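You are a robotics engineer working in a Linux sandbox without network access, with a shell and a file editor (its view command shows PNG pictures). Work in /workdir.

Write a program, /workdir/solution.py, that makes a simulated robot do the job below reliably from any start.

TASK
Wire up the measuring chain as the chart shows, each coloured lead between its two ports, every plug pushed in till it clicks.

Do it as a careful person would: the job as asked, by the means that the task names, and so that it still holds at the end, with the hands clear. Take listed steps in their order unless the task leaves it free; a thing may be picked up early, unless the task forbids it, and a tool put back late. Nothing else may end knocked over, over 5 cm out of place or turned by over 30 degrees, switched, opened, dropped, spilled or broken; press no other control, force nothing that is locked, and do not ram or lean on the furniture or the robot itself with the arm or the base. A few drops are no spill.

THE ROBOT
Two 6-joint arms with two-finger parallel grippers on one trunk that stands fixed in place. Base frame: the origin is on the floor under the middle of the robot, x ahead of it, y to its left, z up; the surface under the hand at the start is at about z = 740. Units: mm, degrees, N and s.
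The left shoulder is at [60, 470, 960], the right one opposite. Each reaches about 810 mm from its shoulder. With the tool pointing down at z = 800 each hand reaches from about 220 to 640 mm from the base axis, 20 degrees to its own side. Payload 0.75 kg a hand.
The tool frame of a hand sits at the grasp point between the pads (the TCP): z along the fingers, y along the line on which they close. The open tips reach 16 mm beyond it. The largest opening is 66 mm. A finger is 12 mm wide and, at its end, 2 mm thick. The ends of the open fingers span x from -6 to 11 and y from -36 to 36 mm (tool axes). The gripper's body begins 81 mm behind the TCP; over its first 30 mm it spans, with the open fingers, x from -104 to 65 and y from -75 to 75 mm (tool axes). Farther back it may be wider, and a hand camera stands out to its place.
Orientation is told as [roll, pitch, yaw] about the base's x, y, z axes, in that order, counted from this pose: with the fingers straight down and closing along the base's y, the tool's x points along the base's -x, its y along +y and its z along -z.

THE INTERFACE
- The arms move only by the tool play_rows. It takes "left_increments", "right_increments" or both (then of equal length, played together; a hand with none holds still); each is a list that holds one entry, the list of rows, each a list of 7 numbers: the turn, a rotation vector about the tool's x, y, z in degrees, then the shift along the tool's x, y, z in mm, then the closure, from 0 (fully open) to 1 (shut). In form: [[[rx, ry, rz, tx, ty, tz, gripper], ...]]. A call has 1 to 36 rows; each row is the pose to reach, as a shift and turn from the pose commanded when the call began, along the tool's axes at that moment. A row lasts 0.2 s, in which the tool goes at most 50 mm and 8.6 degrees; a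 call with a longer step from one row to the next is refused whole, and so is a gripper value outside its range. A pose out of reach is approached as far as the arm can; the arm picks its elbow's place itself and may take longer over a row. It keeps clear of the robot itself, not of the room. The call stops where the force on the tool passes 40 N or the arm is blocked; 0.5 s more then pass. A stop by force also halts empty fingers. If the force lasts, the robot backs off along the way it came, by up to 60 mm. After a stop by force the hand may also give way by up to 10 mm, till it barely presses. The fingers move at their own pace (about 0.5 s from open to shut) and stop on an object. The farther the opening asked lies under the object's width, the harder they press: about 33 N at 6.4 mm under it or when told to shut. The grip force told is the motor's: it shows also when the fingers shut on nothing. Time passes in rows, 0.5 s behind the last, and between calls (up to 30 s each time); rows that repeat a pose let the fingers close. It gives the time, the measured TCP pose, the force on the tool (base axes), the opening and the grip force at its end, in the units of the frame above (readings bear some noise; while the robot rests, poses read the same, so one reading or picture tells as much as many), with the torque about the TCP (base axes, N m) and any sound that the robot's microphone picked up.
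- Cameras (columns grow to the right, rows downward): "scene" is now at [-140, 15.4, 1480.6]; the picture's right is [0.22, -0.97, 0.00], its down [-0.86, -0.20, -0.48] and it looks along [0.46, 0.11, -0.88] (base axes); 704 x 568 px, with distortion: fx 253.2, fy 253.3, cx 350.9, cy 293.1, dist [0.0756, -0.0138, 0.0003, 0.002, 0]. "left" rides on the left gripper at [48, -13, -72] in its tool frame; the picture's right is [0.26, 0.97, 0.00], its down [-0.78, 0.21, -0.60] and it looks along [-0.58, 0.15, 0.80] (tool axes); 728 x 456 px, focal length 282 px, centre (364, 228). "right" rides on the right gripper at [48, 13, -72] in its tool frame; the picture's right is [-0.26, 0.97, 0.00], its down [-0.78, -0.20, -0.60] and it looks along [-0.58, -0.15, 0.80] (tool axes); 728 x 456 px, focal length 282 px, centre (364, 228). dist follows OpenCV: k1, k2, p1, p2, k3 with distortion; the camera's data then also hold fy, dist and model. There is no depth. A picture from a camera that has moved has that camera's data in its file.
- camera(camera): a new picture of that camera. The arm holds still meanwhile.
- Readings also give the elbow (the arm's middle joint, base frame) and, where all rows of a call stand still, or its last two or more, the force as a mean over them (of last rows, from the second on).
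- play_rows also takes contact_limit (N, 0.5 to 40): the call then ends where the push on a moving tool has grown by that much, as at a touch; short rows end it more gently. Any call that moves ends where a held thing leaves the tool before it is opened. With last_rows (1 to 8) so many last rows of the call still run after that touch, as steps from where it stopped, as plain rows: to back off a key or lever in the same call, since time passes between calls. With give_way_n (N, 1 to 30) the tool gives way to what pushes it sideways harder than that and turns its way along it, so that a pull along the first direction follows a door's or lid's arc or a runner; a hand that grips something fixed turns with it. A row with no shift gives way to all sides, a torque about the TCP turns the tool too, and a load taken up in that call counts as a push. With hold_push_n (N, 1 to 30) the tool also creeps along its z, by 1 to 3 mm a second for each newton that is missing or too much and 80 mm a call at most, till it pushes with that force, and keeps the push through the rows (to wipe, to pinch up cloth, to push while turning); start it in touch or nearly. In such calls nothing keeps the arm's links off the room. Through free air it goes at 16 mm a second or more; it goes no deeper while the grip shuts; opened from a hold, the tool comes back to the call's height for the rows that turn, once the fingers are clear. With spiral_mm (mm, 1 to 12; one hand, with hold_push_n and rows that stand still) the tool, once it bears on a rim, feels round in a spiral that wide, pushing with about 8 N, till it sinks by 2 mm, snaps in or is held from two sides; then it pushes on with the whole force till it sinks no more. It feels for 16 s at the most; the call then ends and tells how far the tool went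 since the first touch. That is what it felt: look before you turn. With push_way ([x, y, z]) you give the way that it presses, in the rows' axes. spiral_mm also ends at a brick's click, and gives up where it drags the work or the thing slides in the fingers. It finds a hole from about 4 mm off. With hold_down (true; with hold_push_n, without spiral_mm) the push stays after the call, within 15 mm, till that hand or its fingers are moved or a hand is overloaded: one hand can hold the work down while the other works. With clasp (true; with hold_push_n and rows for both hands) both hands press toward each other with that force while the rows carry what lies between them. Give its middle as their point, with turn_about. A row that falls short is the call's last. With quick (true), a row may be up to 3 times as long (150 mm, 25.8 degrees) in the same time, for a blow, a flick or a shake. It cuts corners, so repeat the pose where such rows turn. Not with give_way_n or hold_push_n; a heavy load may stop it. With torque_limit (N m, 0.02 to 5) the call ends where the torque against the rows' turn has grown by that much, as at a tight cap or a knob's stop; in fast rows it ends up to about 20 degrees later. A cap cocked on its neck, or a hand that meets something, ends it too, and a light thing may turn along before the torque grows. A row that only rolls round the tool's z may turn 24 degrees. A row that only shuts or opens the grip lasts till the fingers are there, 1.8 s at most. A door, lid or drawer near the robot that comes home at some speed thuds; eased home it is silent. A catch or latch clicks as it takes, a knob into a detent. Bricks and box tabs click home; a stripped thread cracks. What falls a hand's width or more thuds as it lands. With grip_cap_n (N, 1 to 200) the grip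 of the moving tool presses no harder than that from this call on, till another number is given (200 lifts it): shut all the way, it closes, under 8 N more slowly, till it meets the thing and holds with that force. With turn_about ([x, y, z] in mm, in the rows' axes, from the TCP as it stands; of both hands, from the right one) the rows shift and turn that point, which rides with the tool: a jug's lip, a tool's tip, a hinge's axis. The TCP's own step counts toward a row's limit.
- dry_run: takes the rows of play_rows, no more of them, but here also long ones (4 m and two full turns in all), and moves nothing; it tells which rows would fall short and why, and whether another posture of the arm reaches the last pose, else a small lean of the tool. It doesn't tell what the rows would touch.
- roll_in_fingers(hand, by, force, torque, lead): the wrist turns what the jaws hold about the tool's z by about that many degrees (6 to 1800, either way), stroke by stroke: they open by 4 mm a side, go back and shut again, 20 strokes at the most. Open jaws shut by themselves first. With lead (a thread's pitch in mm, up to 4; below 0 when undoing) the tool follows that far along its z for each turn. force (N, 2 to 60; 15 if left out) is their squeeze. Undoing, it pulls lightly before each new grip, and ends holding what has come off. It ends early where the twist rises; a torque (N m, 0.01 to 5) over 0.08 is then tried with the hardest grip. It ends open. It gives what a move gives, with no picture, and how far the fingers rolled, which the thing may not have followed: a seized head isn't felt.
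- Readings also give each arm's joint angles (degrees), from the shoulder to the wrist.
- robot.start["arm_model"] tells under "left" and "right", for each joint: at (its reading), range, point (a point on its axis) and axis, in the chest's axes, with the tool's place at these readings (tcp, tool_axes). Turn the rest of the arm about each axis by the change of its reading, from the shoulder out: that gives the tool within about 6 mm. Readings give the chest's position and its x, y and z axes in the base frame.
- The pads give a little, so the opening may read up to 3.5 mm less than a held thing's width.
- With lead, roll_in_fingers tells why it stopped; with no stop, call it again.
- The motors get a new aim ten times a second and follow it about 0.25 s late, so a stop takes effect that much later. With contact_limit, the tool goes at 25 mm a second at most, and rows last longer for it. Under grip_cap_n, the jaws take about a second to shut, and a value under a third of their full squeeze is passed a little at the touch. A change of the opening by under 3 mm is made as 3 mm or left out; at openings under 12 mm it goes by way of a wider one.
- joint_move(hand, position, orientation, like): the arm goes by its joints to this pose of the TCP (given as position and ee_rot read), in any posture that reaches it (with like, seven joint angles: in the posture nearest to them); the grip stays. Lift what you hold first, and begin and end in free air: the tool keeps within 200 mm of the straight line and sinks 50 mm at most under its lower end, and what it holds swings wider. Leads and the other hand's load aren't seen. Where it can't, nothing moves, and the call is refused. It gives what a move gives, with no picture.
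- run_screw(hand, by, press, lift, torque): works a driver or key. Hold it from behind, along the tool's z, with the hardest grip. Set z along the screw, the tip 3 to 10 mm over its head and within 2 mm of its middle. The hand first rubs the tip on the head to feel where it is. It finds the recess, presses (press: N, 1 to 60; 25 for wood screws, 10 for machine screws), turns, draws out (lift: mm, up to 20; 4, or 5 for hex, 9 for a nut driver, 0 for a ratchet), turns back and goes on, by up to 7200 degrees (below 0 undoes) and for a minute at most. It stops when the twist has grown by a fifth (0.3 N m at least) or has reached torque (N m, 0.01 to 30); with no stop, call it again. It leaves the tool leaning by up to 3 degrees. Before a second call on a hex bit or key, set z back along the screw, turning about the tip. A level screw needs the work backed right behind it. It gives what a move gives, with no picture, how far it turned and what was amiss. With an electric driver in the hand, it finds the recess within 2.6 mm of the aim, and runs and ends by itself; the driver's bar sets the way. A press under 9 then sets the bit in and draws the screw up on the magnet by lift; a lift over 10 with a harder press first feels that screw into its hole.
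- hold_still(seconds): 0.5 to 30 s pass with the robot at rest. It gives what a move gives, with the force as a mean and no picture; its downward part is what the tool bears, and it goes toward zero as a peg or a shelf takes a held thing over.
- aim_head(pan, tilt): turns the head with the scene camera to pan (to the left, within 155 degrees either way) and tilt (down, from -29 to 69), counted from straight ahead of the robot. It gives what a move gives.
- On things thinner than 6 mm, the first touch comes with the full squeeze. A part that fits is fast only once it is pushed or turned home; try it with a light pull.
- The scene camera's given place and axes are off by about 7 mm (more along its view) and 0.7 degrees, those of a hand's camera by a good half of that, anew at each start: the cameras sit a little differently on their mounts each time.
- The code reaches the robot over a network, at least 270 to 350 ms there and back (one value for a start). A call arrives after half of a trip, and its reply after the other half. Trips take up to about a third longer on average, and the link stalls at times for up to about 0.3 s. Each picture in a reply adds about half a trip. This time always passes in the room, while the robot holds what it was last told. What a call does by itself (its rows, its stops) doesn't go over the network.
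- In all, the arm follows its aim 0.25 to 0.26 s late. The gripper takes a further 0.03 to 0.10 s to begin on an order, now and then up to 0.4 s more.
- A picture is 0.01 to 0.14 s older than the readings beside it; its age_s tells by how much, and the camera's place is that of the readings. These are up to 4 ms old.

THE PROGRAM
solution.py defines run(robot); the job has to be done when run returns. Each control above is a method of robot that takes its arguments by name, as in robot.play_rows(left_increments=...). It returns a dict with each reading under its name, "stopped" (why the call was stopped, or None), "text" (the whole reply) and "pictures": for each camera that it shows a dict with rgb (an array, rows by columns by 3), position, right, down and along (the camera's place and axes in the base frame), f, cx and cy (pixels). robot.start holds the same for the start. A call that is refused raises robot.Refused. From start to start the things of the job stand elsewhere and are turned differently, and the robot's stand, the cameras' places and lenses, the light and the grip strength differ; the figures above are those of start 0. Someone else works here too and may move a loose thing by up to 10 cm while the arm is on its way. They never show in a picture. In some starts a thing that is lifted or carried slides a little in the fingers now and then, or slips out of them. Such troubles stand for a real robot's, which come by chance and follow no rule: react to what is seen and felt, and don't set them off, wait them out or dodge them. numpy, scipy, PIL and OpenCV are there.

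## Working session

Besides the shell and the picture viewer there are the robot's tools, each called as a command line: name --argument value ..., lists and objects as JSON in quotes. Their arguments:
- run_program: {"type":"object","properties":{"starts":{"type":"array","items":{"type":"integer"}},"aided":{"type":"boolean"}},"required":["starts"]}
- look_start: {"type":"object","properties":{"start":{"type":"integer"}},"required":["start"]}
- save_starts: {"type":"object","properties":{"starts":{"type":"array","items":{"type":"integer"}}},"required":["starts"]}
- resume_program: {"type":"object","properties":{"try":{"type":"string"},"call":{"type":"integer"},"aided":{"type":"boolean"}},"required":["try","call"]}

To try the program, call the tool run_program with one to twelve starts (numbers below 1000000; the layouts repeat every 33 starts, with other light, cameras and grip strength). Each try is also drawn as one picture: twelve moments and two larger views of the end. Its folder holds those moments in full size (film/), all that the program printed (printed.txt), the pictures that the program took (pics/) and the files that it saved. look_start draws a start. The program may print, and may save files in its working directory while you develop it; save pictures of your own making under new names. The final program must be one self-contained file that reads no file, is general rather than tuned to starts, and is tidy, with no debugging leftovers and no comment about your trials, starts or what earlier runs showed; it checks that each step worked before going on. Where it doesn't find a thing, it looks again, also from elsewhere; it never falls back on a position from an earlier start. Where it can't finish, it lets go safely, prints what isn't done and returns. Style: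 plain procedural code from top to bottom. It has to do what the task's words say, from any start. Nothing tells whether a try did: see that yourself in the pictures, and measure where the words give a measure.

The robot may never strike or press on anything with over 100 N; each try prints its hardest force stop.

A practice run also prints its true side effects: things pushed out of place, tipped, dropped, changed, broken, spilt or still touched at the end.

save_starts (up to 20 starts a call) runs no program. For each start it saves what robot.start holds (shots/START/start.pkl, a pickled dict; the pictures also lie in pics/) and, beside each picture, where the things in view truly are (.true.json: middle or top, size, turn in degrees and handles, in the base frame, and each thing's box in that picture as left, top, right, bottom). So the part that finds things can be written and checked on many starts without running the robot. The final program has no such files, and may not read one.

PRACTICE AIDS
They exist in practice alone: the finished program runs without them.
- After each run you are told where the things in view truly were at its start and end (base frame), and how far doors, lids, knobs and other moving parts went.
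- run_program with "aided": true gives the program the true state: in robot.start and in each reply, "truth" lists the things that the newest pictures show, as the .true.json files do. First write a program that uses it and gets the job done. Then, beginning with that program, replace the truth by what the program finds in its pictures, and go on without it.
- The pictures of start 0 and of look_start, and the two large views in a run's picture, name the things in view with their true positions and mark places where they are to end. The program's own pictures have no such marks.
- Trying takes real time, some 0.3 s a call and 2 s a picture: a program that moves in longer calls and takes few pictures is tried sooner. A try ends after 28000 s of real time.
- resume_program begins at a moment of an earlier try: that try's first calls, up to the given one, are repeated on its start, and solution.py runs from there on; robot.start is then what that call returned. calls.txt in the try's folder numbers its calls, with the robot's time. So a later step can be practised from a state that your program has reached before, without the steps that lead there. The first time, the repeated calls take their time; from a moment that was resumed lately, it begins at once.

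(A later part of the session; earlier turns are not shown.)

```bash
cd /workdir && cat src/45_table.py src/50_plan.py
```

```text
# ---------------------------------------------------------------- mapping the table

SCAN_VIEWS = [(155, 70, 240, -20, 2, -4), (220, 243, 318, -15, -2, -4), (110, 413, 281, 4, -3, 6)]
MAP_SIZE = (290, 1140)


def seated_plug(port):
    return np.array([*from_row(PORTS[port] - [SLEEVE_END, 0, 0]), state["row"][2], 0.0])


def open_ports(colour):
    return [port for port in LEAD_PORTS[colour] if port not in state["seated"]]


def loose_plugs(view, top, share, colour):
    """The plugs of a colour that lie on the table in a view, as (score, plug)."""
    eye = camera_pose(view)[0]
    found = []
    for score, plug in spot_plugs(top, share):
        in_port = any(np.linalg.norm(np.cross(seated_plug(port)[:3] - eye, unit(plug[:3] - eye))) < 14
                      for port in LEAD_PORTS[colour] if port in state["seated"] | state["doubtful"])
        if not in_port:
            plug, fit = fit_plug(view, colour, plug, lying(plug), (3.0, 1.5))
            found.append((score + fit - np.linalg.norm(plug[:3] - eye) / 3000, plug))
    return found


def map_table(views):
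    """Where each lead lies, and its loose plugs, best first."""
    corner = state["row"][:2] - [MAP_SIZE[0] - 8, MAP_SIZE[1] / 2]
    nearest = np.full(MAP_SIZE[::-1], np.inf)
    shares = {colour: np.zeros(MAP_SIZE[::-1], np.float32) for colour in CHART}
    found = {colour: [] for colour in CHART}
    for view in views:
        middle = int(np.clip(camera_pose(view)[0][1] - corner[1], 300, MAP_SIZE[1] - 300))
        rows = slice(middle - 300, middle + 300)
        top = top_view(view, corner + [0, rows.start], (MAP_SIZE[0], 600))
        better = top["distance"] < nearest[rows]
        nearest[rows][better] = top["distance"][better]
        for colour in CHART:
            share = colour_share(top, colour)
            shares[colour][rows][better] = share[better]
            if open_ports(colour):
                found[colour] += loose_plugs(view, top, share, colour)
    plugs = {colour: [(score, plug) for score, plug in distinct(found[colour]) if score > 1.25][:2] for colour in CHART}
    sleeves = np.zeros(MAP_SIZE[::-1], np.float32)
    for _, plug in sum(plugs.values(), []):
        ends = [tuple(np.round(plug[:2] + s * heading(plug)[:2] - corner).astype(int).tolist()) for s in (BODY_HALF, SLEEVE_END - 4)]
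        cv2.line(sleeves, *ends, 1.0, 14)
    taken = np.max([sleeves, *shares.values()], axis=0)
    return {"corner": corner, "shares": shares, "plugs": plugs, "taken": taken, "views": views,
            "space": cv2.distanceTransform((cv2.blur(taken, (3, 3)) < 0.6).astype(np.uint8), cv2.DIST_L2, 3)}


def on_map(table, image, points):
    return sample(image, np.asarray(points)[..., :2] - table["corner"])


def scan():
    """Picture the whole table with both hands, which end out of each other's way."""
    views = []
    for hand in sorted(HANDS, key=lambda hand: state["goal"][hand][1] * SIDE[hand]):
        for numbers in SCAN_VIEWS:
            travel(hand, survey_pose(hand, *numbers), closure=0.0, rest=3)
            views.append(look(hand))
    return views


def trace_cord(table, colour, start, yaw, length):
    """Points [x, y, z, yaw, 0] along a cord, 6 mm apart, from a place and a direction on it."""
    share = cv2.GaussianBlur(table["shares"][colour], (0, 0), 1.5)
    points, place, lost = [], np.array(start[:2]), 0
    while len(points) * 6 < length and lost < 4:
        yaws = yaw + np.arange(-36.0, 37, 4)
        ways = np.stack([np.cos(np.radians(yaws)), np.sin(np.radians(yaws))], axis=1)
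        score = on_map(table, share, place + ways[:, None] * np.array([6.0, 10, 14])[:, None]).mean(axis=1) - 0.004 * np.abs(yaws - yaw)
        best = score.argmax()
        lost = 0 if score[best] > 0.3 else lost + 1
        yaw, place = yaws[best], place + 6 * ways[best]
        points.append(np.array([*place, TABLE_Z + CORD_RADIUS, yaw, 0.0]))
    return points[:len(points) - lost]


# ---------------------------------------------------------------- choosing what to do
# A grip tells the hand, its target (a plug or a place on a cord), and how the tool is turned from the target's heading.

STIFFNESS = np.array([77.0, 288.0, 284.0, 50.0, 110.0, 30.0])
HARDEST_PUSH = 33.0
LOOK_GAP, SEATED_GAP = 28.0, SLEEVE_END - PIN_END
PLUGGING_LEANS = (32, 26, 38, 20, 14, 8)


def grip_point(lean, roll, opening, radius):
    """Where, in tool axes, the middle of a lying thing is when the lower fingertip is just above the table."""
    axes = tool_axes(0, lean)
    tip = FINGER[:4] @ axes.T
    depth = (radius - 0.9 - (opening / 2 + 1) * abs(np.sin(np.radians(roll)))) / np.cos(np.radians(roll))
    return axes.T @ [tip[:, 0].mean() - 0.5, 0, tip[:, 2].min() + depth]


def tool_pose(place, point, yaw, lean, roll):
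    """The pose that brings a point of the tool to a place."""
    return np.array([*(place - tool_axes(yaw, lean, roll) @ point), yaw, lean, roll])


def grip_pose(grip, target):
    return tool_pose(target[:3], grip["point"], target[3] + grip["turned"], grip["lean"], grip["roll"])


def plugging_pose(place, held, roll, gap):
    """The pose in which a held plug points straight at the port at this place, its pin that far from the face."""
    point, way = held
    axes = tool_axes(state["row"][2], np.degrees(np.arctan2(way[2], -way[0])), roll)
    inward = turn(2, state["row"][2])[:, 0]
    axes = from_rotvec(np.degrees(np.cross(axes @ way, inward))) @ axes
    yaw, roll, pitch = Rotation.from_matrix(axes @ tool_axes(0, 0)).as_euler("ZXY", degrees=True)
    return tool_pose(place - gap * inward, point + PIN_END * way, yaw, -pitch, roll)


def ideal_hold(point, lean):
    return point, tool_axes(0, lean)[0]


def wind_up(hand, joints, point):
    """How far the aims of the soft joints have to lead for each newton that a point of the tool pushes into the row."""
    def depth(q):
        place, axes = corrected(hand, q)
        return to_row(place + axes @ point)[0]
    levers = np.array([depth(joints + 0.01 * axis) - depth(joints) for axis in np.eye(6)]) / np.radians(0.01) / 1000
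    return np.degrees(levers / STIFFNESS)


def plugging_ways(port):
    """For each hand and lean that can push a plug into a port: the cost and the roll."""
    ways = {}
    for hand in HANDS:
        for lean in PLUGGING_LEANS:
            held = ideal_hold(grip_point(lean, 0, 0, BODY_RADIUS), lean)
            for roll in (0, 12, -12, 24, -24):
                poses = [plugging_pose(from_row(PORTS[port]), held, roll, gap) for gap in (LOOK_GAP + 10, SEATED_GAP)]
                joints = pose_joints(hand, poses[1])
                pushed = joints + HARDEST_PUSH * wind_up(hand, joints, held[0])
                spare = min(np.min(joints - JOINT_LOW), np.min(JOINT_HIGH - joints))
                if spare > 4 and abs(joints[3]) < 100 and np.all((pushed > JOINT_LOW) & (pushed < JOINT_HIGH)) and is_clear(hand, poses, 26, 6):
                    cost = 0.04 * abs(lean - 32) + 0.03 * abs(roll) + 0.06 * max(22 - spare, 0) + abs(joints[3]) / 200
                    ways[hand, lean] = min(ways.get((hand, lean), (np.inf, 0)), (cost, roll))
    return ways


def finger_room(table, colour, target, turned, radius):
    """The opening for a grip on a target, and a cost for what lies in the fingers' way."""
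    along, aside = np.meshgrid(np.arange(-7.0, 8, 2), np.arange(-22.0, 22.5))
    points = target[:3] + np.dstack([along, aside, 0 * along]) @ turn(2, target[3] + turned).T
    off_axis = np.abs(np.cross(points - target[:3], heading(target))[..., 2])
    others = np.max([on_map(table, table["shares"][other], points) for other in CHART if other != colour], axis=0)
    blocked = np.sum((others > 0.6) | ((on_map(table, table["taken"], points) > 0.6) & (off_axis > radius + 3.5)), axis=1) >= 2
    slant = np.radians(turned)
    width = radius / abs(np.cos(slant)) + 7 * abs(np.tan(slant))
    room = np.min(np.abs(aside[blocked, 0]), initial=23) - width
    return 2 * (width + np.clip(room - 4.5, 2.6, 5.6)), np.interp(room, (0, 3, 7, 10.5), (9, 3, 0.6, 0))


def make_grips(table, colour, target, radius, turns, leans, rolls):
    """All grips of these kinds within reach, with their costs."""
    grips = []
    for turned in turns:
        widest, cost = finger_room(table, colour, target, turned, radius)
        for hand, lean, roll in ((hand, lean, roll) for hand in HANDS for lean in leans for roll in rolls):
            opening = widest if roll == 0 else min(widest, 2 * radius + 7 + 8 * abs(np.sin(np.radians(turned))))
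            grip = {"hand": hand, "colour": colour, "target": target, "radius": radius, "turned": turned, "lean": lean, "roll": roll,
                    "opening": opening, "point": grip_point(lean, roll, opening, radius)}
            failed = sum(1.0 + 1.5 * (hand == old["hand"] and abs(lean - old["lean"]) < 10) for old in state["failures"]
                         if old["colour"] == colour and np.linalg.norm(old["target"][:2] - target[:2]) < 15)
            grip["cost"] = cost + failed + 0.11 * abs(roll) + 2 * abs(np.sin(np.radians(turned)))
            if reachable(hand, grip_pose(grip, target), 5):
                grips.append(grip)
    return grips


def can_take(grip, target, margin):
    pose = grip_pose(grip, target)
    return is_clear(grip["hand"], [pose, raised(pose, 45)], grip["opening"], margin)


def carry_route(hand, start, ends):
    """Poses that take a held plug from the table to the ends, over whatever is in the way, or None."""
    swing = (ends[0][3] - start[3] + 180) % 360 - 180
    for swing in [swing] + [swing - 360 * np.sign(swing)] * int(abs(swing) > 120):
        turned = [end + [0, 0, 0, start[3] + swing - ends[0][3], 0, 0] for end in ends]
        for lift in (62, 45, 95, 130):
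            route = [raised(start, lift), raised(turned[0], max(start[2] + lift - turned[0][2], 0))] + turned
            if is_clear(hand, route[:2], 14, 8) and is_clear(hand, route[1:], 14, 3) and reachable(hand, raised(start, lift / 2)):
                return route
    return None


def looking_poses(hand, port, held, roll):
    """The way to where the camera sees the port between the fingers."""
    aside = plugging_pose(from_row(PORTS[port] - [0, 8 * SIDE[hand], 0]), held, roll, LOOK_GAP)
    return [raised(plugging_pose(from_row(PORTS[port]), held, roll, LOOK_GAP + 18), 18), aside]


def plan_plugging(table, colour, plug, port, ways):
    """The best grip that takes a plug straight to its port, or None."""
    grips = [grip for grip in make_grips(table, colour, plug, BODY_RADIUS, [0], PLUGGING_LEANS, (0, 7, -7, 13, -13)) if (grip["hand"], grip["lean"]) in ways]
    for grip in grips:
        cost, grip["plugging roll"] = ways[grip["hand"], grip["lean"]]
        grip.update(cost=grip["cost"] + cost, port=port)
    for grip in sorted(grips, key=lambda grip: grip["cost"]):
        ends = looking_poses(grip["hand"], port, ideal_hold(grip["point"], grip["lean"]), grip["plugging roll"])
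        if can_take(grip, plug, 5) and carry_route(grip["hand"], grip_pose(grip, plug), ends):
            return grip
    return None


def resting_places(table, plug, port):
    """Places [x, y, z, yaw, 0] on the table where a plug could lie for another grip, and their costs."""
    places = np.array([[*from_row([x, y, BODY_RADIUS]), state["row"][2] + yaw, 0]
                       for x in range(-200, -70, 20) for y in range(-425, 426, 25) for yaw in range(-120, 121, 20)])
    ways = np.stack([np.cos(np.radians(places[:, 3])), np.sin(np.radians(places[:, 3]))], axis=1)
    space = on_map(table, table["space"], places[:, None, :2] + ways[:, None] * np.array([-35.0, -15, 0, 15, 28])[:, None]).min(axis=1)
    distance = np.linalg.norm(places[:, :2] - plug[:2], axis=1)
    cost = (distance / 250 + 9 * (distance < 30) + np.abs(to_row(places[:, :3])[:, 1] - PORTS[port][1]) / 400 + np.interp(space, (0, 15, 40), (5, 2, 0))
            + np.abs((places[:, 3] - plug[3] + 180) % 360 - 180) / 250 + np.abs(places[:, 3]) / 150 + np.maximum(290 - places[:, 0], 0) / 20)
    return places, ways, cost


def easy_to_plug(plug, ways):
    """Whether a hand could take a plug from there to its port, even if it comes to lie a little askew."""
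    for (hand, lean), (cost, _) in ways.items():
        point = grip_point(lean, 0, 0, BODY_RADIUS)
        poses = [tool_pose(plug[:3], point, plug[3] + askew, lean, 0) for askew in (0, 25, -25)]
        if cost < min(ways.values())[0] + 0.6 and all(reachable(hand, pose, 8) for pose in poses):
            if all(clearance(hand, pose_joints(hand, pose), 26) > 12 for pose in poses):
                return True
    return False


def shifting_grips(table, colour, plug, cord):
    """Grips on a plug and on the cord that leads away from it, best first; trail is the length from the grip to the plug."""
    grips = []
    if plug is not None:
        grips = make_grips(table, colour, plug, BODY_RADIUS, (0, 180, 25, -25, 155, -155), (0, 15, -15, 30, -30), (0, 8, -8, 15, -15))
    for number in range(2, len(cord), 3):
        for grip in make_grips(table, colour, cord[number] + [0, 0, 0, 180, 0], CORD_RADIUS, (0, 180, 40, -40, 140, -140), (0, 20, -20, 40, -40), [0]):
            grips.append(dict(grip, cost=grip["cost"] + 2 + number / 12, trail=6 * number + 24))
    for grip in grips:
        twist = abs(pose_joints(grip["hand"], grip_pose(grip, grip["target"]))[3])
        grip["cost"] += 2 + 0.01 * abs(grip["lean"] - 15) + 0.3 * (abs(grip["turned"]) > 90) + max(twist - 70, 0) / 40
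    return sorted(grips, key=lambda grip: grip["cost"])


def plan_shift(table, colour, plug, cord, port, plugging):
    """The best way to lay or drag a plug to where it can be taken better, or None."""
    origin = cord[0] + [0, 0, 0, 180, 0] if plug is None else plug
    places, ways, costs = resting_places(table, origin, port)
    dragged = 1 - np.sum(unit(origin[:2] - places[:, :2]) * ways, axis=1)
    easy, best, tried = {}, None, 0
    for grip in shifting_grips(table, colour, plug, cord):
        if tried == 30 or (best is not None and grip["cost"] + 0.3 > best["cost"]):
            break
        if not can_take(grip, grip["target"], 5):
            continue
        tried += 1
        hand, trail = grip["hand"], grip.get("trail", 0)
        spots = np.column_stack([places[:, :2] - trail * ways, 0 * costs + TABLE_Z + grip["radius"] + 1.5])
        cost = costs + dragged * max(trail - 45, 0) / 8 + 20 * np.any(np.abs(to_row(spots)[:, :2] + [145, 0]) > [95, 450], axis=1)
        for anchor in set(LEAD_PORTS[colour]) & state["seated"]:
            stretch = np.linalg.norm(spots[:, :2] - 30 * ways - from_row(PORTS[anchor] - [55, 0, 0])[:2], axis=1)
            cost = cost + np.maximum(stretch + max(trail, 60) - np.linalg.norm(PORTS[anchor] - PORTS[port]) - 90, 0) / 10
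        order = np.argsort(cost)[:min(900, np.sum(cost < 12))]
        routes = 0
        for number, strict in [(number, True) for number in order] + [(number, False) for number in order if trail]:
            total = grip["cost"] + 0.3 * cost[number] + 2 * (not strict)
            if routes == 6 or (best is not None and total > best["cost"]):
                continue
            yaw = places[number, 3] + (grip["turned"] if trail > 45 else 180 * (abs(grip["turned"]) > 90))
            end = tool_pose(spots[number], grip["point"], yaw, grip["lean"], 0)
            if not reachable(hand, end, 6):
                continue
            if strict and number not in easy:
                easy[number] = easy_to_plug(places[number], plugging)
            if (not strict or easy[number]) and clearance(hand, pose_joints(hand, end), 26) > 10:
                routes += 1
                if carry_route(hand, grip_pose(grip, grip["target"]), [end]):
                    best = dict(grip, cost=total, port=port, end=end, place=places[number])
    return best


def lost_end(table, colour):
    """The cord from that end of a lead whose plug cannot be made out."""
    thick = cv2.blur(table["shares"][colour], (5, 5)) > 0.8
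    count, labels, sizes, _ = cv2.connectedComponentsWithStats(thick.astype(np.uint8))
    if count < 2:
        return []
    pixels = np.argwhere(labels == 1 + sizes[1:, cv2.CC_STAT_AREA].argmax())[:, ::-1] + table["corner"]
    seed = pixels[np.linalg.norm(pixels - pixels.mean(axis=0), axis=1).argmin()]
    near = pixels[np.linalg.norm(pixels - seed, axis=1) < 15]
    x, y = np.linalg.eigh(np.cov(near.T) if len(near) > 2 else np.eye(2))[1][:, 1]
    halves = [trace_cord(table, colour, near.mean(axis=0), np.degrees(np.arctan2(y, x)) + side, 500) for side in (0, 180)]
    known = [plug for _, plug in table["plugs"][colour]] + [seated_plug(port) for port in LEAD_PORTS[colour] if port in state["seated"]]
    cords = [[point + [0, 0, 0, 180, 0] for point in half[::-1]] + other for half, other in (halves, halves[::-1])]
    return max(cords, key=lambda cord: min((np.linalg.norm(cord[0][:2] - plug[:2]) for plug in known), default=0) if cord else -1)[:45]


def pairings(table, colour):
    """Which loose plug may go to which port, as (cost, plug, port); the cord stays free of loops if the right plug goes right, and first."""
    ports = open_ports(colour)
    plugs = [plug for _, plug in table["plugs"][colour]][:len(ports)]
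    if len(plugs) < len(ports):
        return [(3.0, plug, ports[-1]) for plug in plugs] + [(6.0 if plugs else 0.0, None, ports[-1])]
    if len(plugs) == 1:
        return [(0.0, plugs[0], ports[0])]
    plugs.sort(key=lambda plug, way=heading(plugs[0]) + heading(plugs[1]): np.cross(plug[:3], way)[2])
    if colour in state["meant"]:
        place, port = state["meant"][colour]
        plugs.sort(key=lambda plug: np.linalg.norm(plug[:2] - place[:2]))
        return [(0.0, plugs[0], port), (4.0, plugs[1], sum(ports) - port)]
    return [(0.0, plugs[1], ports[1]), (3.0, plugs[0], ports[0])]


def covering(table, colour):
    """How much of the other loose leads this one's loop would come to lie on."""
    left, right = (int(from_row(PORTS[port])[1] - table["corner"][1]) for port in LEAD_PORTS[colour])
    return sum(table["shares"][other][right - 10:left + 10, -170:].sum() for other in CHART if other != colour and open_ports(other)) / 900


def choose_grip(table):
    """The next thing to do: a lead that is begun is finished first, and those near the instruments go before the others."""
    tasks = []
    for colour in CHART:
        if open_ports(colour):
            begun = len(open_ports(colour)) == 1 or colour in state["meant"]
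            base = (-6 if begun else 2 * min(covering(table, colour), 4)) + 0.5 * sum(old["colour"] == colour for old in state["failures"])
            tasks += [(base + cost, colour, plug, port) for cost, plug, port in pairings(table, colour)]
    best, least = None, np.inf
    for cost, colour, plug, port in sorted(tasks, key=lambda task: task[0]):
        if cost >= least:
            break
        ways = plugging_ways(port)
        grip = plan_plugging(table, colour, plug, port, ways) if plug is not None else None
        if ways and (grip is None or grip["cost"] > 2.5) and cost + 2 < least:
            cord = lost_end(table, colour) if plug is None else trace_cord(table, colour, plug[:3] + CONE_END * heading(plug), plug[3] + 180, 270)
            shift = plan_shift(table, colour, plug, cord, port, ways) if plug is not None or cord else None
            if shift is not None and (grip is None or shift["cost"] < grip["cost"]):
                grip = shift
        if grip is not None and cost + grip["cost"] < least:
            best, least = grip, cost + grip["cost"]
    return best
```

```bash
cd /workdir && cat src/60_handle.py src/70_run.py; cat devrun.py; cat solution.py; cat tr.sh
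```

```text
# ---------------------------------------------------------------- taking, laying and plugging

def width(hand):
    return state["reply"][hand + "_width"]


def find_again(view, grip):
    """The grip's target in a view from close above it, or None if it is gone."""
    colour, target = grip["colour"], grip["target"]
    top = top_view(view, target[:2] - 60, (121, 121), grip["radius"])
    share = colour_share(top, colour)
    if grip["radius"] == CORD_RADIUS:
        along, aside = np.meshgrid(np.arange(-6.0, 7, 2), np.arange(-11.0, 12))
        points = target[:3] + np.dstack([along, aside, 0 * along]) @ turn(2, target[3]).T
        profile = np.convolve(sample(share, points[..., :2] - top["corner"]).mean(axis=1), [1, 2, 3, 3, 3, 2, 1], "same") / 15
        best = np.argmax(profile - 0.015 * np.abs(aside[:, 0]))
        return np.array([*points[best, 3], *target[3:]]) if profile[best] > 0.5 else None
    for plug in [target] + [plug for _, plug in spot_plugs(top, share)]:
        plug, fit = fit_plug(view, colour, plug, lying(plug))
        askew = (plug[3] - target[3] + 180) % 360 - 180
        if fit > 0.65 and np.linalg.norm(plug[:2] - target[:2]) < 10 and abs(askew) < 25:
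            return np.array([*plug[:3], target[3] + askew, plug[4]])
    return None


def close_on(hand, start, end, goal, point, tolerance):
    """Come in straight from start by way of end to the goal and shut the fingers there; tells whether the hand got there."""
    lag = run_in(hand, start, end, point, tolerance)
    if lag is None or play_joints(hand, np.linspace(pose_joints(hand, end), pose_joints(hand, goal), 5)[1:] + lag):
        return False
    state["goal"][hand] = goal
    return not set_grip(hand, 0)


def hold_of(hand, plug):
    """Place and heading in tool axes of a plug that the fingers have centred."""
    place, axes = true_pose(hand)
    return axes.T @ (plug[:3] - place) * [1, 0, 1], unit(axes.T @ heading(plug) * [1, 0, 1])


def take(grip):
    """Grip a plug or a cord on the table; returns how it is held, or None."""
    hand = grip["hand"]
    pose = grip_pose(grip, grip["target"])
    height = next(h for h in (120, 90, 65, 45) if h == 45 or is_clear(hand, [raised(pose, h)], FULL_OPENING / 2, 8))
    travel(hand, raised(pose, height), closure=1 - grip["opening"] / FULL_OPENING, rest=0)
    if move(hand, raised(pose, 42), step=20, rest=3):
        return None
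    target = find_again(look(hand), grip)
    if target is None or not can_take(grip, target, 2):
        return None
    pose = grip_pose(grip, target)
    if not close_on(hand, raised(pose, 40), raised(pose, 17), pose, grip["point"], min(grip["opening"] / 2 - grip["radius"] - 1.2, 2.2)):
        return None
    return hold_of(hand, target) if -3.5 < width(hand) - 2 * grip["radius"] < 1.5 else None


def let_go(hand, opening, back=0.0):
    """Open the fingers and lift the hand clear."""
    set_grip(hand, opening)
    pose = state["goal"][hand] = present_pose(hand)
    away = pose - [*from_row([back, 0, 0]) - from_row([0, 0, 0]), 0, 0, 0]
    routes = [[raised(away, height / 2), raised(away, height)] for height in (120, 90, 60)]
    move(hand, *next((route for route in routes if is_clear(hand, route, opening, 3)), routes[-1]), step=20, rest=0)


def carry(hand, ends):
    """Take what the hand holds to the ends; tells whether it is still held there."""
    route = carry_route(hand, state["goal"][hand], ends)
    return route is not None and not move(hand, *route, step=22, rest=3) and width(hand) > 2


def lay_down(hand, held):
    """Put a plug that cannot be plugged in from this grip back on the table in front of the row."""
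    pose = present_pose(hand)
    ends = [tool_pose(from_row([x, to_row(pose[:3])[1], BODY_RADIUS + 6]), held[0], pose[3], pose[4], 0) for x in (-130, -105, -80)]
    for end in ends:
        if is_clear(hand, [pose, raised(end, 45), end], 26, 3):
            move(hand, raised(end, 45), end, step=15)
            return


def refit_hold(view, colour, held):
    """How a plug sits in the fingers now, or None if it is not seen there."""
    place, axes = corrected(view["camera"], view["joints"])

    def prior(x):
        way = axes.T @ heading(x)
        return np.concatenate([(axes.T @ (x[:3] - place) - held[0]) / [2.5, 0.8, 2.5], (way - held[1]) / [0.15, 0.02, 0.15]])

    best = (0.6, None)
    for shift, tilt in [(0, 0), (0, 15), (0, -15), (6, 0), (-6, 0)]:
        way = axes @ turn(1, tilt) @ held[1]
        plug, fit = fit_plug(view, colour, make_plug(place + axes @ held[0] + shift * way, way), prior)
        if fit > best[0]:
            best = fit, (axes.T @ (plug[:3] - place), axes.T @ heading(plug))
        if fit > 0.85:
            break
    return best[1]


def pin_depth(hand, held):
    place, axes = true_pose(hand)
    return to_row(place + axes @ (held[0] + PIN_END * held[1]))[0]


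def push_home(hand, joints, lag, held):
    """Push straight into the row, harder by stages, until the plug clicks; tells whether it did."""
    clicks = state["clicks"]
    lead = wind_up(hand, joints, held[0] + PIN_END * held[1])
    for forces in ((0, 2, 4, 6, 8, 10, 12, 14, 16, 16), (18, 21, 24, 24, 16), (22, 28, HARDEST_PUSH, HARDEST_PUSH, 16)):
        if play_joints(hand, [joints + lag + force * lead for force in forces], rest=1) and state["clicks"] == clicks:
            joints = read_joints(hand)
        if state["clicks"] > clicks or pin_depth(hand, held) < 0.8:
            break
    play_joints(hand, np.linspace(aimed_joints(hand), read_joints(hand), 5)[1:], rest=1)
    state["goal"][hand] = present_pose(hand)
    return state["clicks"] > clicks


def feel_home(hand):
    """Let the robot feel for the socket and push; tells whether the plug clicked."""
    clicks = state["clicks"]
    for force in (20, 27):
        if state["clicks"] == clicks:
            way = true_pose(hand)[1].T @ turn(2, state["row"][2])[:, 0]
            play(hand, [state["aim"][hand]] * 3, hold_push_n=force, spiral_mm=4, push_way=way.tolist())
            state["aim"][hand] = read_pose(hand)
    state["goal"][hand] = present_pose(hand)
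    return state["clicks"] > clicks


def plug_in(grip, held):
    """Take a held plug to its port and push it home. Returns "seated", "doubtful" (in, but no click) or "failed"."""
    hand, port, roll = grip["hand"], grip["port"], grip["plugging roll"]
    if not carry(hand, looking_poses(hand, port, held, roll)):
        return "failed"
    for attempt in range(3):
        view = look(hand)
        seen = refit_hold(view, grip["colour"], held) if width(hand) > 10 else None
        if seen is None:
            break
        held = seen
        rings = [ring for ring in find_rings(view, PORTS[port], 17, 17, 3.0) if np.linalg.norm(ring - PORTS[port]) < 5]
        poses = [plugging_pose(from_row((rings + [PORTS[port]])[0]), held, roll, gap) for gap in (LOOK_GAP, 4.5, -3.0, SEATED_GAP)]
        if not is_clear(hand, poses, 14, 2):
            break
        lag = run_in(hand, poses[0], poses[1], held[0] + PIN_END * held[1], 1.2)
        if lag is not None and np.abs(width(hand) - view["opening"]) < 2:
            joints = pose_joints(hand, poses[2])
            play_joints(hand, np.linspace(pose_joints(hand, poses[1]), joints, 4)[1:] + lag, rest=0)
            if push_home(hand, joints, lag, held) or (attempt and feel_home(hand)):
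                return "seated"
            if pin_depth(hand, held) > 3.5:
                return "seated" if feel_home(hand) else "doubtful"
        move(hand, plugging_pose(from_row(PORTS[port]), held, roll, LOOK_GAP), looking_poses(hand, port, held, roll)[1], step=10, rest=3)
    if width(hand) > 10:
        lay_down(hand, held)
    return "failed"


def act(grip):
    """Carry out a grip to its end and note the outcome."""
    hand, colour = grip["hand"], grip["colour"]
    held = take(grip)
    outcome = "failed"
    if held is not None and "end" in grip:
        if carry(hand, [raised(grip["end"], 12), grip["end"]]):
            outcome, state["meant"][colour] = "shifted", (grip["place"], grip["port"])
    elif held is not None:
        outcome = plug_in(grip, held)
    if outcome == "failed":
        state["failures"].append(grip)
    elif outcome != "shifted":
        state[outcome].add(grip["port"])
    let_go(hand, max(grip["opening"], 2 * grip["radius"] + 10), 30 * (outcome in ("seated", "doubtful")))
    return outcome


# ---------------------------------------------------------------- the job

def wire_up():
    for hand in HANDS:
        move(hand, parking_pose(hand))
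    if not find_instruments():
        return
    for hand in HANDS:
        if not (survey(hand) or survey(hand)):
            return
    for _ in range(40):
        if len(state["seated"]) == 2 * len(CHART):
            return
        grip = choose_grip(map_table(scan()))
        if grip is None:
            return
        act(grip)


def run(robot):
    begin(robot)
    wire_up()
    scan()
import sys,time; sys.path.insert(0,'/workdir')
import core,rec,numpy as np
from core import state,to_row
def wrap(name,after):
    f=getattr(core,name)
    def g(*a,**k):
        t=time.process_time();r=f(*a,**k);after(r,time.process_time()-t,*a,**k);return r
    setattr(core,name,g)
def install(robot):
    robot,last=rec.install(vars(core),robot);n=lambda:type(robot).n
    tagged=core.scan
    def scan():
        last['tag']='scan';r=tagged();last['tag']=None;return r
    core.scan=scan
    P=rec.P
    pl=lambda p:np.r_[to_row(p[:3])[:2],p[3]].round().astype(int)
    wrap('survey',lambda r,t,h:P('survey',h,r,state['row'],state['errors'][h][:6],'cpu %.0f'%t))
    wrap('map_table',lambda r,t,v:P('@%d t=%.0f map %.1fs'%(n(),state['reply']['time'],t),' '.join('%s%s%.1f'%(c[0],pl(p),s) for c in r['plugs'] for s,p in r['plugs'][c])))
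    wrap('choose_grip',lambda g,t,tb:P('GRIP %.1fs'%t,g and (g['colour'],g['port'],g['hand'],'r%.0f'%g['radius'],str(pl(g['target'])),'turn',g['turned'],'lean',g['lean'],'roll',g['roll'],g.get('plugging roll'),'op %.0f cost %.1f'%(g['opening'],g['cost']),'end' in g and (g.get('trail'),str(pl(g['place']))))))
    wrap('find_again',lambda r,t,v,g:P('  @%d again'%n(),None if r is None else r-g['target']))
    def ri(lag,t,h,s,e,pt,tol):
        p,a=core.true_pose(h);P('  @%d run_in'%n(),p+a@pt-e[:3]-core.tool_axes(*e[3:])@pt,None if lag is None else lag)
    wrap('run_in',ri)
    wrap('take',lambda r,t,g:P('  @%d take'%n(),core.width(g['hand']),state['reply'][g['hand']+'_gripper_force'],r and r[0]-g['point']))
    ang=lambda w:np.degrees([np.arcsin(w[1]),np.arctan2(w[2],-w[0])])
    wrap('refit_hold',lambda r,t,v,c,h:P('  @%d refit'%n(),r and (str(r[0]-h[0]),str(ang(r[1])-ang(h[1]))),'rings',[str(x-core.PORTS[k]) for k in [np.argmin(np.abs(core.PORTS[:,1]-to_row(core.true_pose(v['camera'])[0])[1]))] for x in core.find_rings(v,core.PORTS[k],17,17,3.)]))
    wrap('push_home',lambda r,t,h,q,lag,held:P('  @%d push'%n(),r,'depth %.1f'%core.pin_depth(h,held),core.width(h)))
    wrap('feel_home',lambda r,t,h:P('  @%d feel'%n(),r))
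    wrap('act',lambda r,t,g:P('  ->',r,sorted(state['seated'])))
    return robot
import sys; sys.path.insert(0,'/workdir')
import devrun,core
def run(robot):
    core.run(devrun.install(robot))
# compact trace: no maps
grep -v '^@' runs/$1/trace.txt | grep -v 'run_in' | sed "s/the commanded pose.*//; s/[',()]//g; s/play_rows//; s/stopped in row//; s/the .* tool went since the first touch://; s/it sank and bears.*/sank/; s/the force on the tool passed its limit at/FORCE/; s/the readings are.*//; s/the arm was//; s/\(left\|right\) hand://; s/again \[.*/again/; s/rings.*//; s/GRIP [0-9.]*s/G/; s/  */ /g; s/-> \([a-z]*\).*/-> \1@@/" | tr -d '\n' | sed 's/@@/\n/g'
```

```bash
cd /workdir && ls runs/020_start0 runs/020_start0/film && sh tr.sh 020_start0 && echo && sh tr.sh 020_start10
```

```text
runs/020_start0:
calls.txt
film
film.png
log.pk
moves.pk
pics
printed.txt
solution.py
trace.txt

runs/020_start0/film:
00_0s.png
01_49s.png
02_94s.png
03_173s.png
04_276s.png
05_397s.png
06_616s.png
07_807s.png
08_992s.png
09_1228s.png
10_1442s.png
11_1763s.png
survey left True [442.6 25.2 0.6] [-1. 0.5 0.2 4.3 0.9 2.3] cpu 4survey right True [439. 20.4 0.2] [ 1. -0.2 -0. -2.8 1.4 0.4] cpu 7G white 10 right r7 [ -54 -115 104] turn 0 lean 26 roll -7 -24 op 22 cost 2.0 False @73 again @76 take 13.7 32.7 [-1.5 -0. -0.4] @78 refit None  -> failed
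G blue 9 right r7 [-161 72 92] turn 0 lean 32 roll 0 -12 op 26 cost 0.7 False @96 again @99 take 13.3 33.0 [0.7 0. 0.5] @101 refit [-0.6 -0. 1.7] [ 0.4 -3.9]  @108 push False depth 11.3 13.3 # 109 [ [6.5 0.1 0.9] heard: snap 3 sank @109 feel True -> seated
G blue 6 right r7 [-195 -39 89] turn 0 lean 32 roll 7 0 op 22 cost 1.0 False @126 again @129 take 13.3 32.8 [-0.3 0. 0.4] @131 refit [-1.7 -0.5 2.1] [ 0.2 -1.3]  # 136 [ 6 blocked;  # 137 [ 5 blocked;  @138 push False depth 8.8 13.3 # 139 [ [3.8 -0.4 -1.3]] # 140 [ [0.8 0.1 0.2]] @140 feel False -> doubtful
G blue 6 right r3 [-41 -35 372] turn 0 lean 20 roll 0 None op 17 cost 4.8 54 [-100 0 40] @157 again @163 take 5.9 33.5 [-0.1 0. -2.1] # 164 [ 6 FORCE 40 N  -> failed
G blue 6 right r7 [-16 -62 14] turn 0 lean 32 roll 0 0 op 20 cost 1.1 False @181 again None @181 take 19.5 0.0 None -> failed
G blue 6 right r3 [-47 -55 381] turn 0 lean 20 roll 0 None op 17 cost 4.4 36 [-100 -25 20] @198 again @202 take 0.8 32.0 None -> failed
G blue 6 right r3 [-61 -73 384] turn 0 lean 20 roll 0 None op 17 cost 4.7 54 [-80 -25 20] @219 again @225 take 2.3 33.2 None -> failed
G blue 6 right r3 [-77 -85 385] turn 0 lean 20 roll 0 None op 17 cost 5.1 72 [-80 -25 20] @242 again @246 take 3.1 33.3 [ 0.7 0. -1. ] -> shifted
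G blue 6 right r7 [-103 -17 62] turn 0 lean 20 roll 0 0 op 26 cost 0.7 False @264 again @269 take 13.7 32.6 [-0.3 0. -0.4] @271 refit [-1. -0.1 1.3] [0. 0.7]  # 278 [heard: snap 5 blocked;  @279 push True depth 9.5 13.7 -> seated
G green 3 left r7 [-71 340 91] turn 0 lean 14 roll -7 0 op 22 cost 1.7 False @296 again @301 take 13.7 32.6 [-1.2 -0. 0.1] @303 refit [-1.4 0.1 2.9] [0. 0.1]  @310 push False depth 8.9 13.7 # 311 [ [4.6 -1.2 -3.2] heard: snap 3 sank @311 feel True -> seated
G green 8 left r7 [-49 282 69] turn 0 lean 15 roll -8 None op 22 cost 3.4 None [-80 25 20] @328 again @331 take 13.7 33.3 [-0.4 -0. -0.1] -> shifted
G green 8 left r3 [-127 163 382] turn 0 lean 20 roll 0 None op 17 cost 4.9 54 [-120 75 60] @349 again @353 take 5.1 33.0 [-0.9 -0. -1.4] # 354 [ 12 blocked;  -> failed
G green 8 left r7 [-82 171 87] turn 25 lean 15 roll 0 None op 34 cost 3.9 None [-140 100 60] @371 again None @371 take 33.9 0.0 None -> failed
G green 8 left r7 [-82 171 86] turn -155 lean 0 roll 0 None op 34 cost 5.3 None [-160 75 80] @388 again @393 take 12.5 33.4 [ 0.6 -0. 3.2] # 394 [ 3 the held thing left the tool;  -> failed
G green 8 left r7 [-83 180 92] turn 0 lean -15 roll 0 None op 26 cost 5.3 None [-140 100 60] @411 again @414 take 13.7 32.9 [-0.4 0. -0.1] -> shifted
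G green 8 right r7 [-137 142 76] turn 0 lean 32 roll 0 -12 op 26 cost 0.6 False @432 again @436 take 13.3 33.2 [3.5 0. 1.7] @438 refit [-0.4 -0.2 1.7] [ 0.3 -4.6]  # 446 [ 5 blocked;  @447 push False depth 9.0 13.3 # 448 [ [4.5 -0.4 -1.2] heard: snap 3 sank @448 feel True -> seated
G yellow 5 right r7 [-154 -168 108] turn 0 lean 32 roll 0 12 op 26 cost 1.0 False @465 again @468 take 13.3 32.9 [-1.7 -0. 1. ] @470 refit [0.7 0.7 0.5] [ -0.3 -12.5]  # 475 [heard: snap 4 blocked;  @476 push True depth 9.1 13.3 -> seated
G red 4 left r7 [-207 325 99] turn 0 lean 32 roll 13 0 op 22 cost 1.9 False @493 again @497 take 13.7 33.2 [-0.4 -0. 0.6] @499 refit [-0.5 -0.1 2. ] [-0.3 -2. ]  @506 push True depth 8.8 13.7 -> seated
G yellow 2 right r3 [-251 -106 179] turn 0 lean 20 roll 0 None op 17 cost 4.8 36 [-140 25 40] @524 again @528 take 3.9 33.1 [-0.9 -0. 0.7] -> shifted
G yellow 2 left r7 [-169 99 90] turn 0 lean 32 roll 0 12 op 26 cost 1.0 False @546 again @550 take 13.3 32.8 [-0.3 0. 1.7] @552 refit [0.6 0. 2.2] [ 0.3 -11.3]  @560 push False depth 8.5 13.3 # 561 [ [13.7 -0.7 2.6] 3 sank # 562 [ [5.1 -1.7 4.3] heard: snap 3 sank @562 feel True -> seated
G red 1 left r3 [-234 241 450] turn 140 lean 40 roll 0 None op 31 cost 6.9 54 [-140 275 80] @579 again @582 take 3.5 33.3 [-0.8 0. 0.2] -> shifted
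G red 1 left r7 [-110 261 48] turn 0 lean 32 roll 0 24 op 26 cost 1.1 False @600 again @604 take 13.7 33.1 [ 1. 0. -0.5] @606 refit [-0.5 -0.1 1.3] [ 0.5 -1. ]  @614 push True depth 10.2 13.7 -> seated
G white 10 right r7 [-111 -239 25] turn 0 lean 38 roll 0 -24 op 20 cost 4.0 False @631 again @631 take 20.7 0.2 None -> failed
G white 10 right r3 [-143 -256 393] turn 0 lean 0 roll 0 None op 17 cost 5.2 36 [-160 -200 -60] @648 again @652 take 3.1 32.1 [-0.6 -0. -0.5] -> shifted
G white 10 right r7 [-152 -202 306] turn 0 lean 32 roll 0 -24 op 26 cost 1.0 False @670 again @674 take 13.7 32.9 [ 0.6 0. -1.9] @676 refit [-1.1 -0.4 4.4] [ -0.3 -16. ]  @683 push False depth 2.9 13.7 @685 refit [ 2.3 0.3 -1.7] [ 0.4 15.5]  @692 push True depth 10.4 13.7 -> seated
G white 7 right r7 [-139 -200 79] turn 0 lean 26 roll 7 0 op 22 cost 1.2 False @709 again @713 take 13.7 32.7 [-1. -0. -0.] @715 refit [-0.2 -0.1 2.2] [ 0.1 -2.9]  @721 push True depth 9.1 13.7 -> seated

survey left True [554.4 -24.1 0.8] [ 1.2 0. -0. -1.3 -0.5 3.9] cpu 3survey right True [548.1 -29.8 0.1] [ 0.1 -0.1 -0.3 -0.3 -0.4 -1.1] cpu 6G white 10 right r7 [ -72 -135 106] turn 0 lean 20 roll -7 -12 op 22 cost 1.8 False @73 again @76 take 13.7 33.2 [ 0.1 -0. 0.3] @78 refit [-0.3 -0.3 0.9] [-0.5 1.7]  @85 push True depth 8.3 13.7 -> seated
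G white 7 right r7 [ -69 -275 39] turn 0 lean 14 roll 0 0 op 26 cost 1.0 False @102 again @105 take 13.7 33.4 [ 0.2 -0. -0. ] @107 refit [ 0.3 1. -3.7] [-0.5 7.4]  # 112 [ 5 blocked;  @113 push False depth 3.5 13.7 # 114 [ [2.6 -0.8 0.2]] # 115 [ [1.3 -1.0 4.3]] @115 feel False # 117 [ 3 FORCE 40 N  -> doubtful
G white 7 right r3 [ -23 -110 367] turn 0 lean 20 roll 0 None op 17 cost 4.5 36 [ -80 -200 -20] @132 again @136 take 6.8 32.8 [-1.7 -0. -0.4] # 137 [ 4 FORCE 40 N  -> failed
G white 7 right r3 [ -44 -119 373] turn 0 lean 20 roll 0 None op 17 cost 5.1 54 [ -80 -200 -20] @154 again @157 take 0.0 23.7 None -> failed
G white 7 right r3 [ -60 -126 378] turn 0 lean 20 roll 0 None op 17 cost 5.7 72 [-200 -375 80] @174 again @177 take 0.0 26.3 None -> failed
G white 7 right r3 [ -86 -140 381] turn 0 lean 20 roll 0 None op 17 cost 5.6 72 [-200 -375 80] @194 again @197 take 0.0 29.6 None -> failed
G white 7 right r3 [ -20 -116 381] turn 180 lean -20 roll 0 None op 17 cost 6.2 36 [ -80 -225 -40] @214 again None @214 take 17.3 0.4 None -> failed
G white 7 right r7 [-12 -98 13] turn 180 lean -30 roll 0 None op 20 cost 5.8 None [ -80 -200 -20] @232 again None @232 take 19.8 0.1 None -> failed
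G white 7 right r3 [ -77 -123 385] turn 0 lean 0 roll 0 None op 17 cost 5.8 90 [ -80 -150 20] @249 again @252 take 0.7 32.6 None -> failed
G white 7 right r3 [ -41 -114 371] turn 180 lean 0 roll 0 None op 17 cost 6.5 54 [ -80 -200 -20] @269 again @272 take 7.6 32.9 None -> failed
G white 7 right r3 [-110 -139 381] turn 0 lean 0 roll 0 None op 17 cost 6.2 108 [ -80 -150 20] @289 again @293 take 2.2 32.8 None -> failed
G blue 9 right r7 [-45 -4 101] turn 0 lean 14 roll -7 0 op 22 cost 1.5 False @310 again @313 take 13.7 33.0 [-1.6 -0. -0.3] @315 refit [-0.4 -0.3 0.2] [0.4 1.6]  @322 push True depth 9.7 13.7 -> seated
G blue 6 right r7 [-97 -14 81] turn 0 lean 32 roll 0 0 op 26 cost 0.5 False @339 again @342 take 13.3 33.0 [-0.3 0. 0.2] @344 refit [-0.4 -0.4 0. ] [0.2 1.7]  # 350 [heard: snap 5 blocked;  @351 push True depth 9.5 13.7 -> seated
G white 7 right r3 [ -59 -119 375] turn 0 lean 0 roll 0 None op 17 cost 6.3 72 [-100 -100 20] @368 again @371 take 0.0 29.8 None -> failed
G green 8 left r7 [-41 224 100] turn 0 lean 15 roll -8 None op 22 cost 3.5 None [-200 -25 0] @388 again @393 take 13.7 32.8 [-0.3 -0. 1.4] -> shifted
G green 8 right r7 [-201 -29 349] turn 0 lean 20 roll 0 0 op 26 cost 0.6 False @411 again @415 take 13.7 33.6 [0.6 0. 0.2] @417 refit [-0.5 -0.4 1.1] [ 0. -6.3]  @424 push True depth 10.0 13.7 -> seated
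G green 3 left r7 [-114 180 89] turn 0 lean 26 roll 0 0 op 26 cost 0.4 False @441 again @446 take 13.7 32.7 [ 1.9 -0. -0.8] @448 refit [-0.7 0.3 1. ] [1.2 1.1]  @456 push False depth 9.0 13.7 # 457 [ [2.3 -0.9 -1.4] heard: snap 3 sank @457 feel True -> seated
G red 4 left r7 [-136 432 71] turn 0 lean 32 roll 0 0 op 26 cost 0.5 False @474 again @478 take 13.3 32.7 [-1.6 0. 0.7] @480 refit [ 0.2 -0. 1.2] [ 0.7 -2.7]  @486 push True depth 9.2 13.3 -> seated
G red 1 left r7 [-180 362 81] turn 0 lean 26 roll 0 12 op 26 cost 0.9 False @503 again @507 take 13.7 33.0 [-0.1 0. -0.2] @509 refit [-0.8 0.3 1.6] [ 1.1 -0.9]  @516 push True depth 8.9 13.7 -> seated
G yellow 5 right r3 [-151 -223 491] turn 0 lean 20 roll 0 None op 17 cost 4.7 36 [-100 25 20] @533 again @537 take 4.0 32.9 [-0.8 -0. -0.1] -> shifted
G yellow 5 right r7 [-143 18 68] turn 0 lean 26 roll 0 24 op 26 cost 1.5 False @555 again @558 take 13.7 33.2 [-2.5 -0. -0.2] @560 refit [-0.2 -0.3 -0.3] [0. 1.4]  # 565 [ 5 blocked;  # 566 [ 6 blocked;  @567 push False depth 6.5 13.7 # 568 [ [5.0 0.5 -1.6] heard: snap 3 sank @568 feel True -> seated
G yellow 2 right r3 [-267 -144 552] turn 0 lean 20 roll 0 None op 17 cost 5.2 36 [-120 50 0] @585 again @589 take 3.2 33.1 [-0.4 0. 0. ] -> shifted
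G yellow 2 left r7 [-136 76 71] turn 0 lean 14 roll 0 0 op 26 cost 0.8 False @608 again @612 take 13.3 33.0 [-0.3 -0. 0.3] @614 refit [-0.7 0.2 0.6] [0.5 1.8]  @623 push False depth 8.8 13.7 # 624 [ [1.1 -0.4 -0.3] heard: snap 3 sank @624 feel True -> seated
G white 7 right r3 [-90 -34 457] turn 0 lean 20 roll 0 None op 11 cost 6.9 36 [-140 -75 80] @641 again None @641 take 11.5 0.1 None -> failed
G white 7 right r3 [-88 -54 456] turn 0 lean 20 roll 0 None op 11 cost 7.2 54 [-140 -75 80] @658 again @662 take 1.8 33.0 None -> failed
G white 7 right r3 [-93 -39 458] turn 0 lean 0 roll 0 None op 11 cost 8.0 36 [-140 -75 80] @679 again @683 take 1.4 33.2 None -> failed
G white 7 right r3 [-92 -38 457] turn 0 lean 40 roll 0 None op 11 cost 8.5 36 [-140 -75 80] @700 again @704 take 1.8 32.5 None -> failed
G white 7 right r3 [-87 -85 457] turn 0 lean 20 roll 0 None op 17 cost 5.5 90 [-140 -75 80] @721 again @726 take 0.7 33.0 None -> failed
G white 7 right r3 [-87 -85 457] turn 0 lean 0 roll 0 None op 17 cost 6.6 90 [-140 -75 60] @743 again @747 take 1.4 33.0 None -> failed
G white 7 right r3 [-87 -86 457] turn 140 lean -20 roll 0 None op 31 cost 9.4 90 [-120 -175 100] @764 again None @764 take 31.0 0.1 None -> failed
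G white 7 right r3 [ -77 -160 461] turn 0 lean 0 roll 0 None op 11 cost 9.8 162 [-120 -175 100] @781 again @785 take 0.0 28.3 None -> failed
G white 7 right r3 [-89 -68 457] turn 0 lean 0 roll 0 None op 15 cost 6.5 72 [-140 -75 80] @802 again @807 take 2.9 32.9 [-1. 0. -1.4] # 808 [ 9 FORCE 40 N  -> failed
G white 7 right r3 [-140 -73 445] turn 0 lean 20 roll 0 None op 17 cost 5.6 90 [-180 -250 80] @825 again @828 take 2.2 33.4 None -> failed
G white 7 right r3 [-122 -26 412] turn 0 lean 20 roll 0 None op 17 cost 4.6 36 [-200 -50 100] @845 again @848 take 2.9 32.9 [-0.2 -0. -2.1] # 849 [ 11 FORCE 40 N  -> failed
G white 7 right r3 [-137 -37 410] turn 0 lean 20 roll 0 None op 17 cost 5.7 90 [-180 -275 80] @866 again @871 take 4.0 33.3 [-0.3 0. -0.3] # 872 [ 9 FORCE 40 N  -> failed
G white 7 right r7 [-91 -29 50] turn 0 lean 26 roll 0 0 op 26 cost 4.9 False @889 again @894 take 13.3 32.8 [-1.1 0. 0.5] @896 refit [ 1.1 -0.3 1.8] [ 0.2 -5.7]  @904 push True depth 9.3 13.3 -> seated
```

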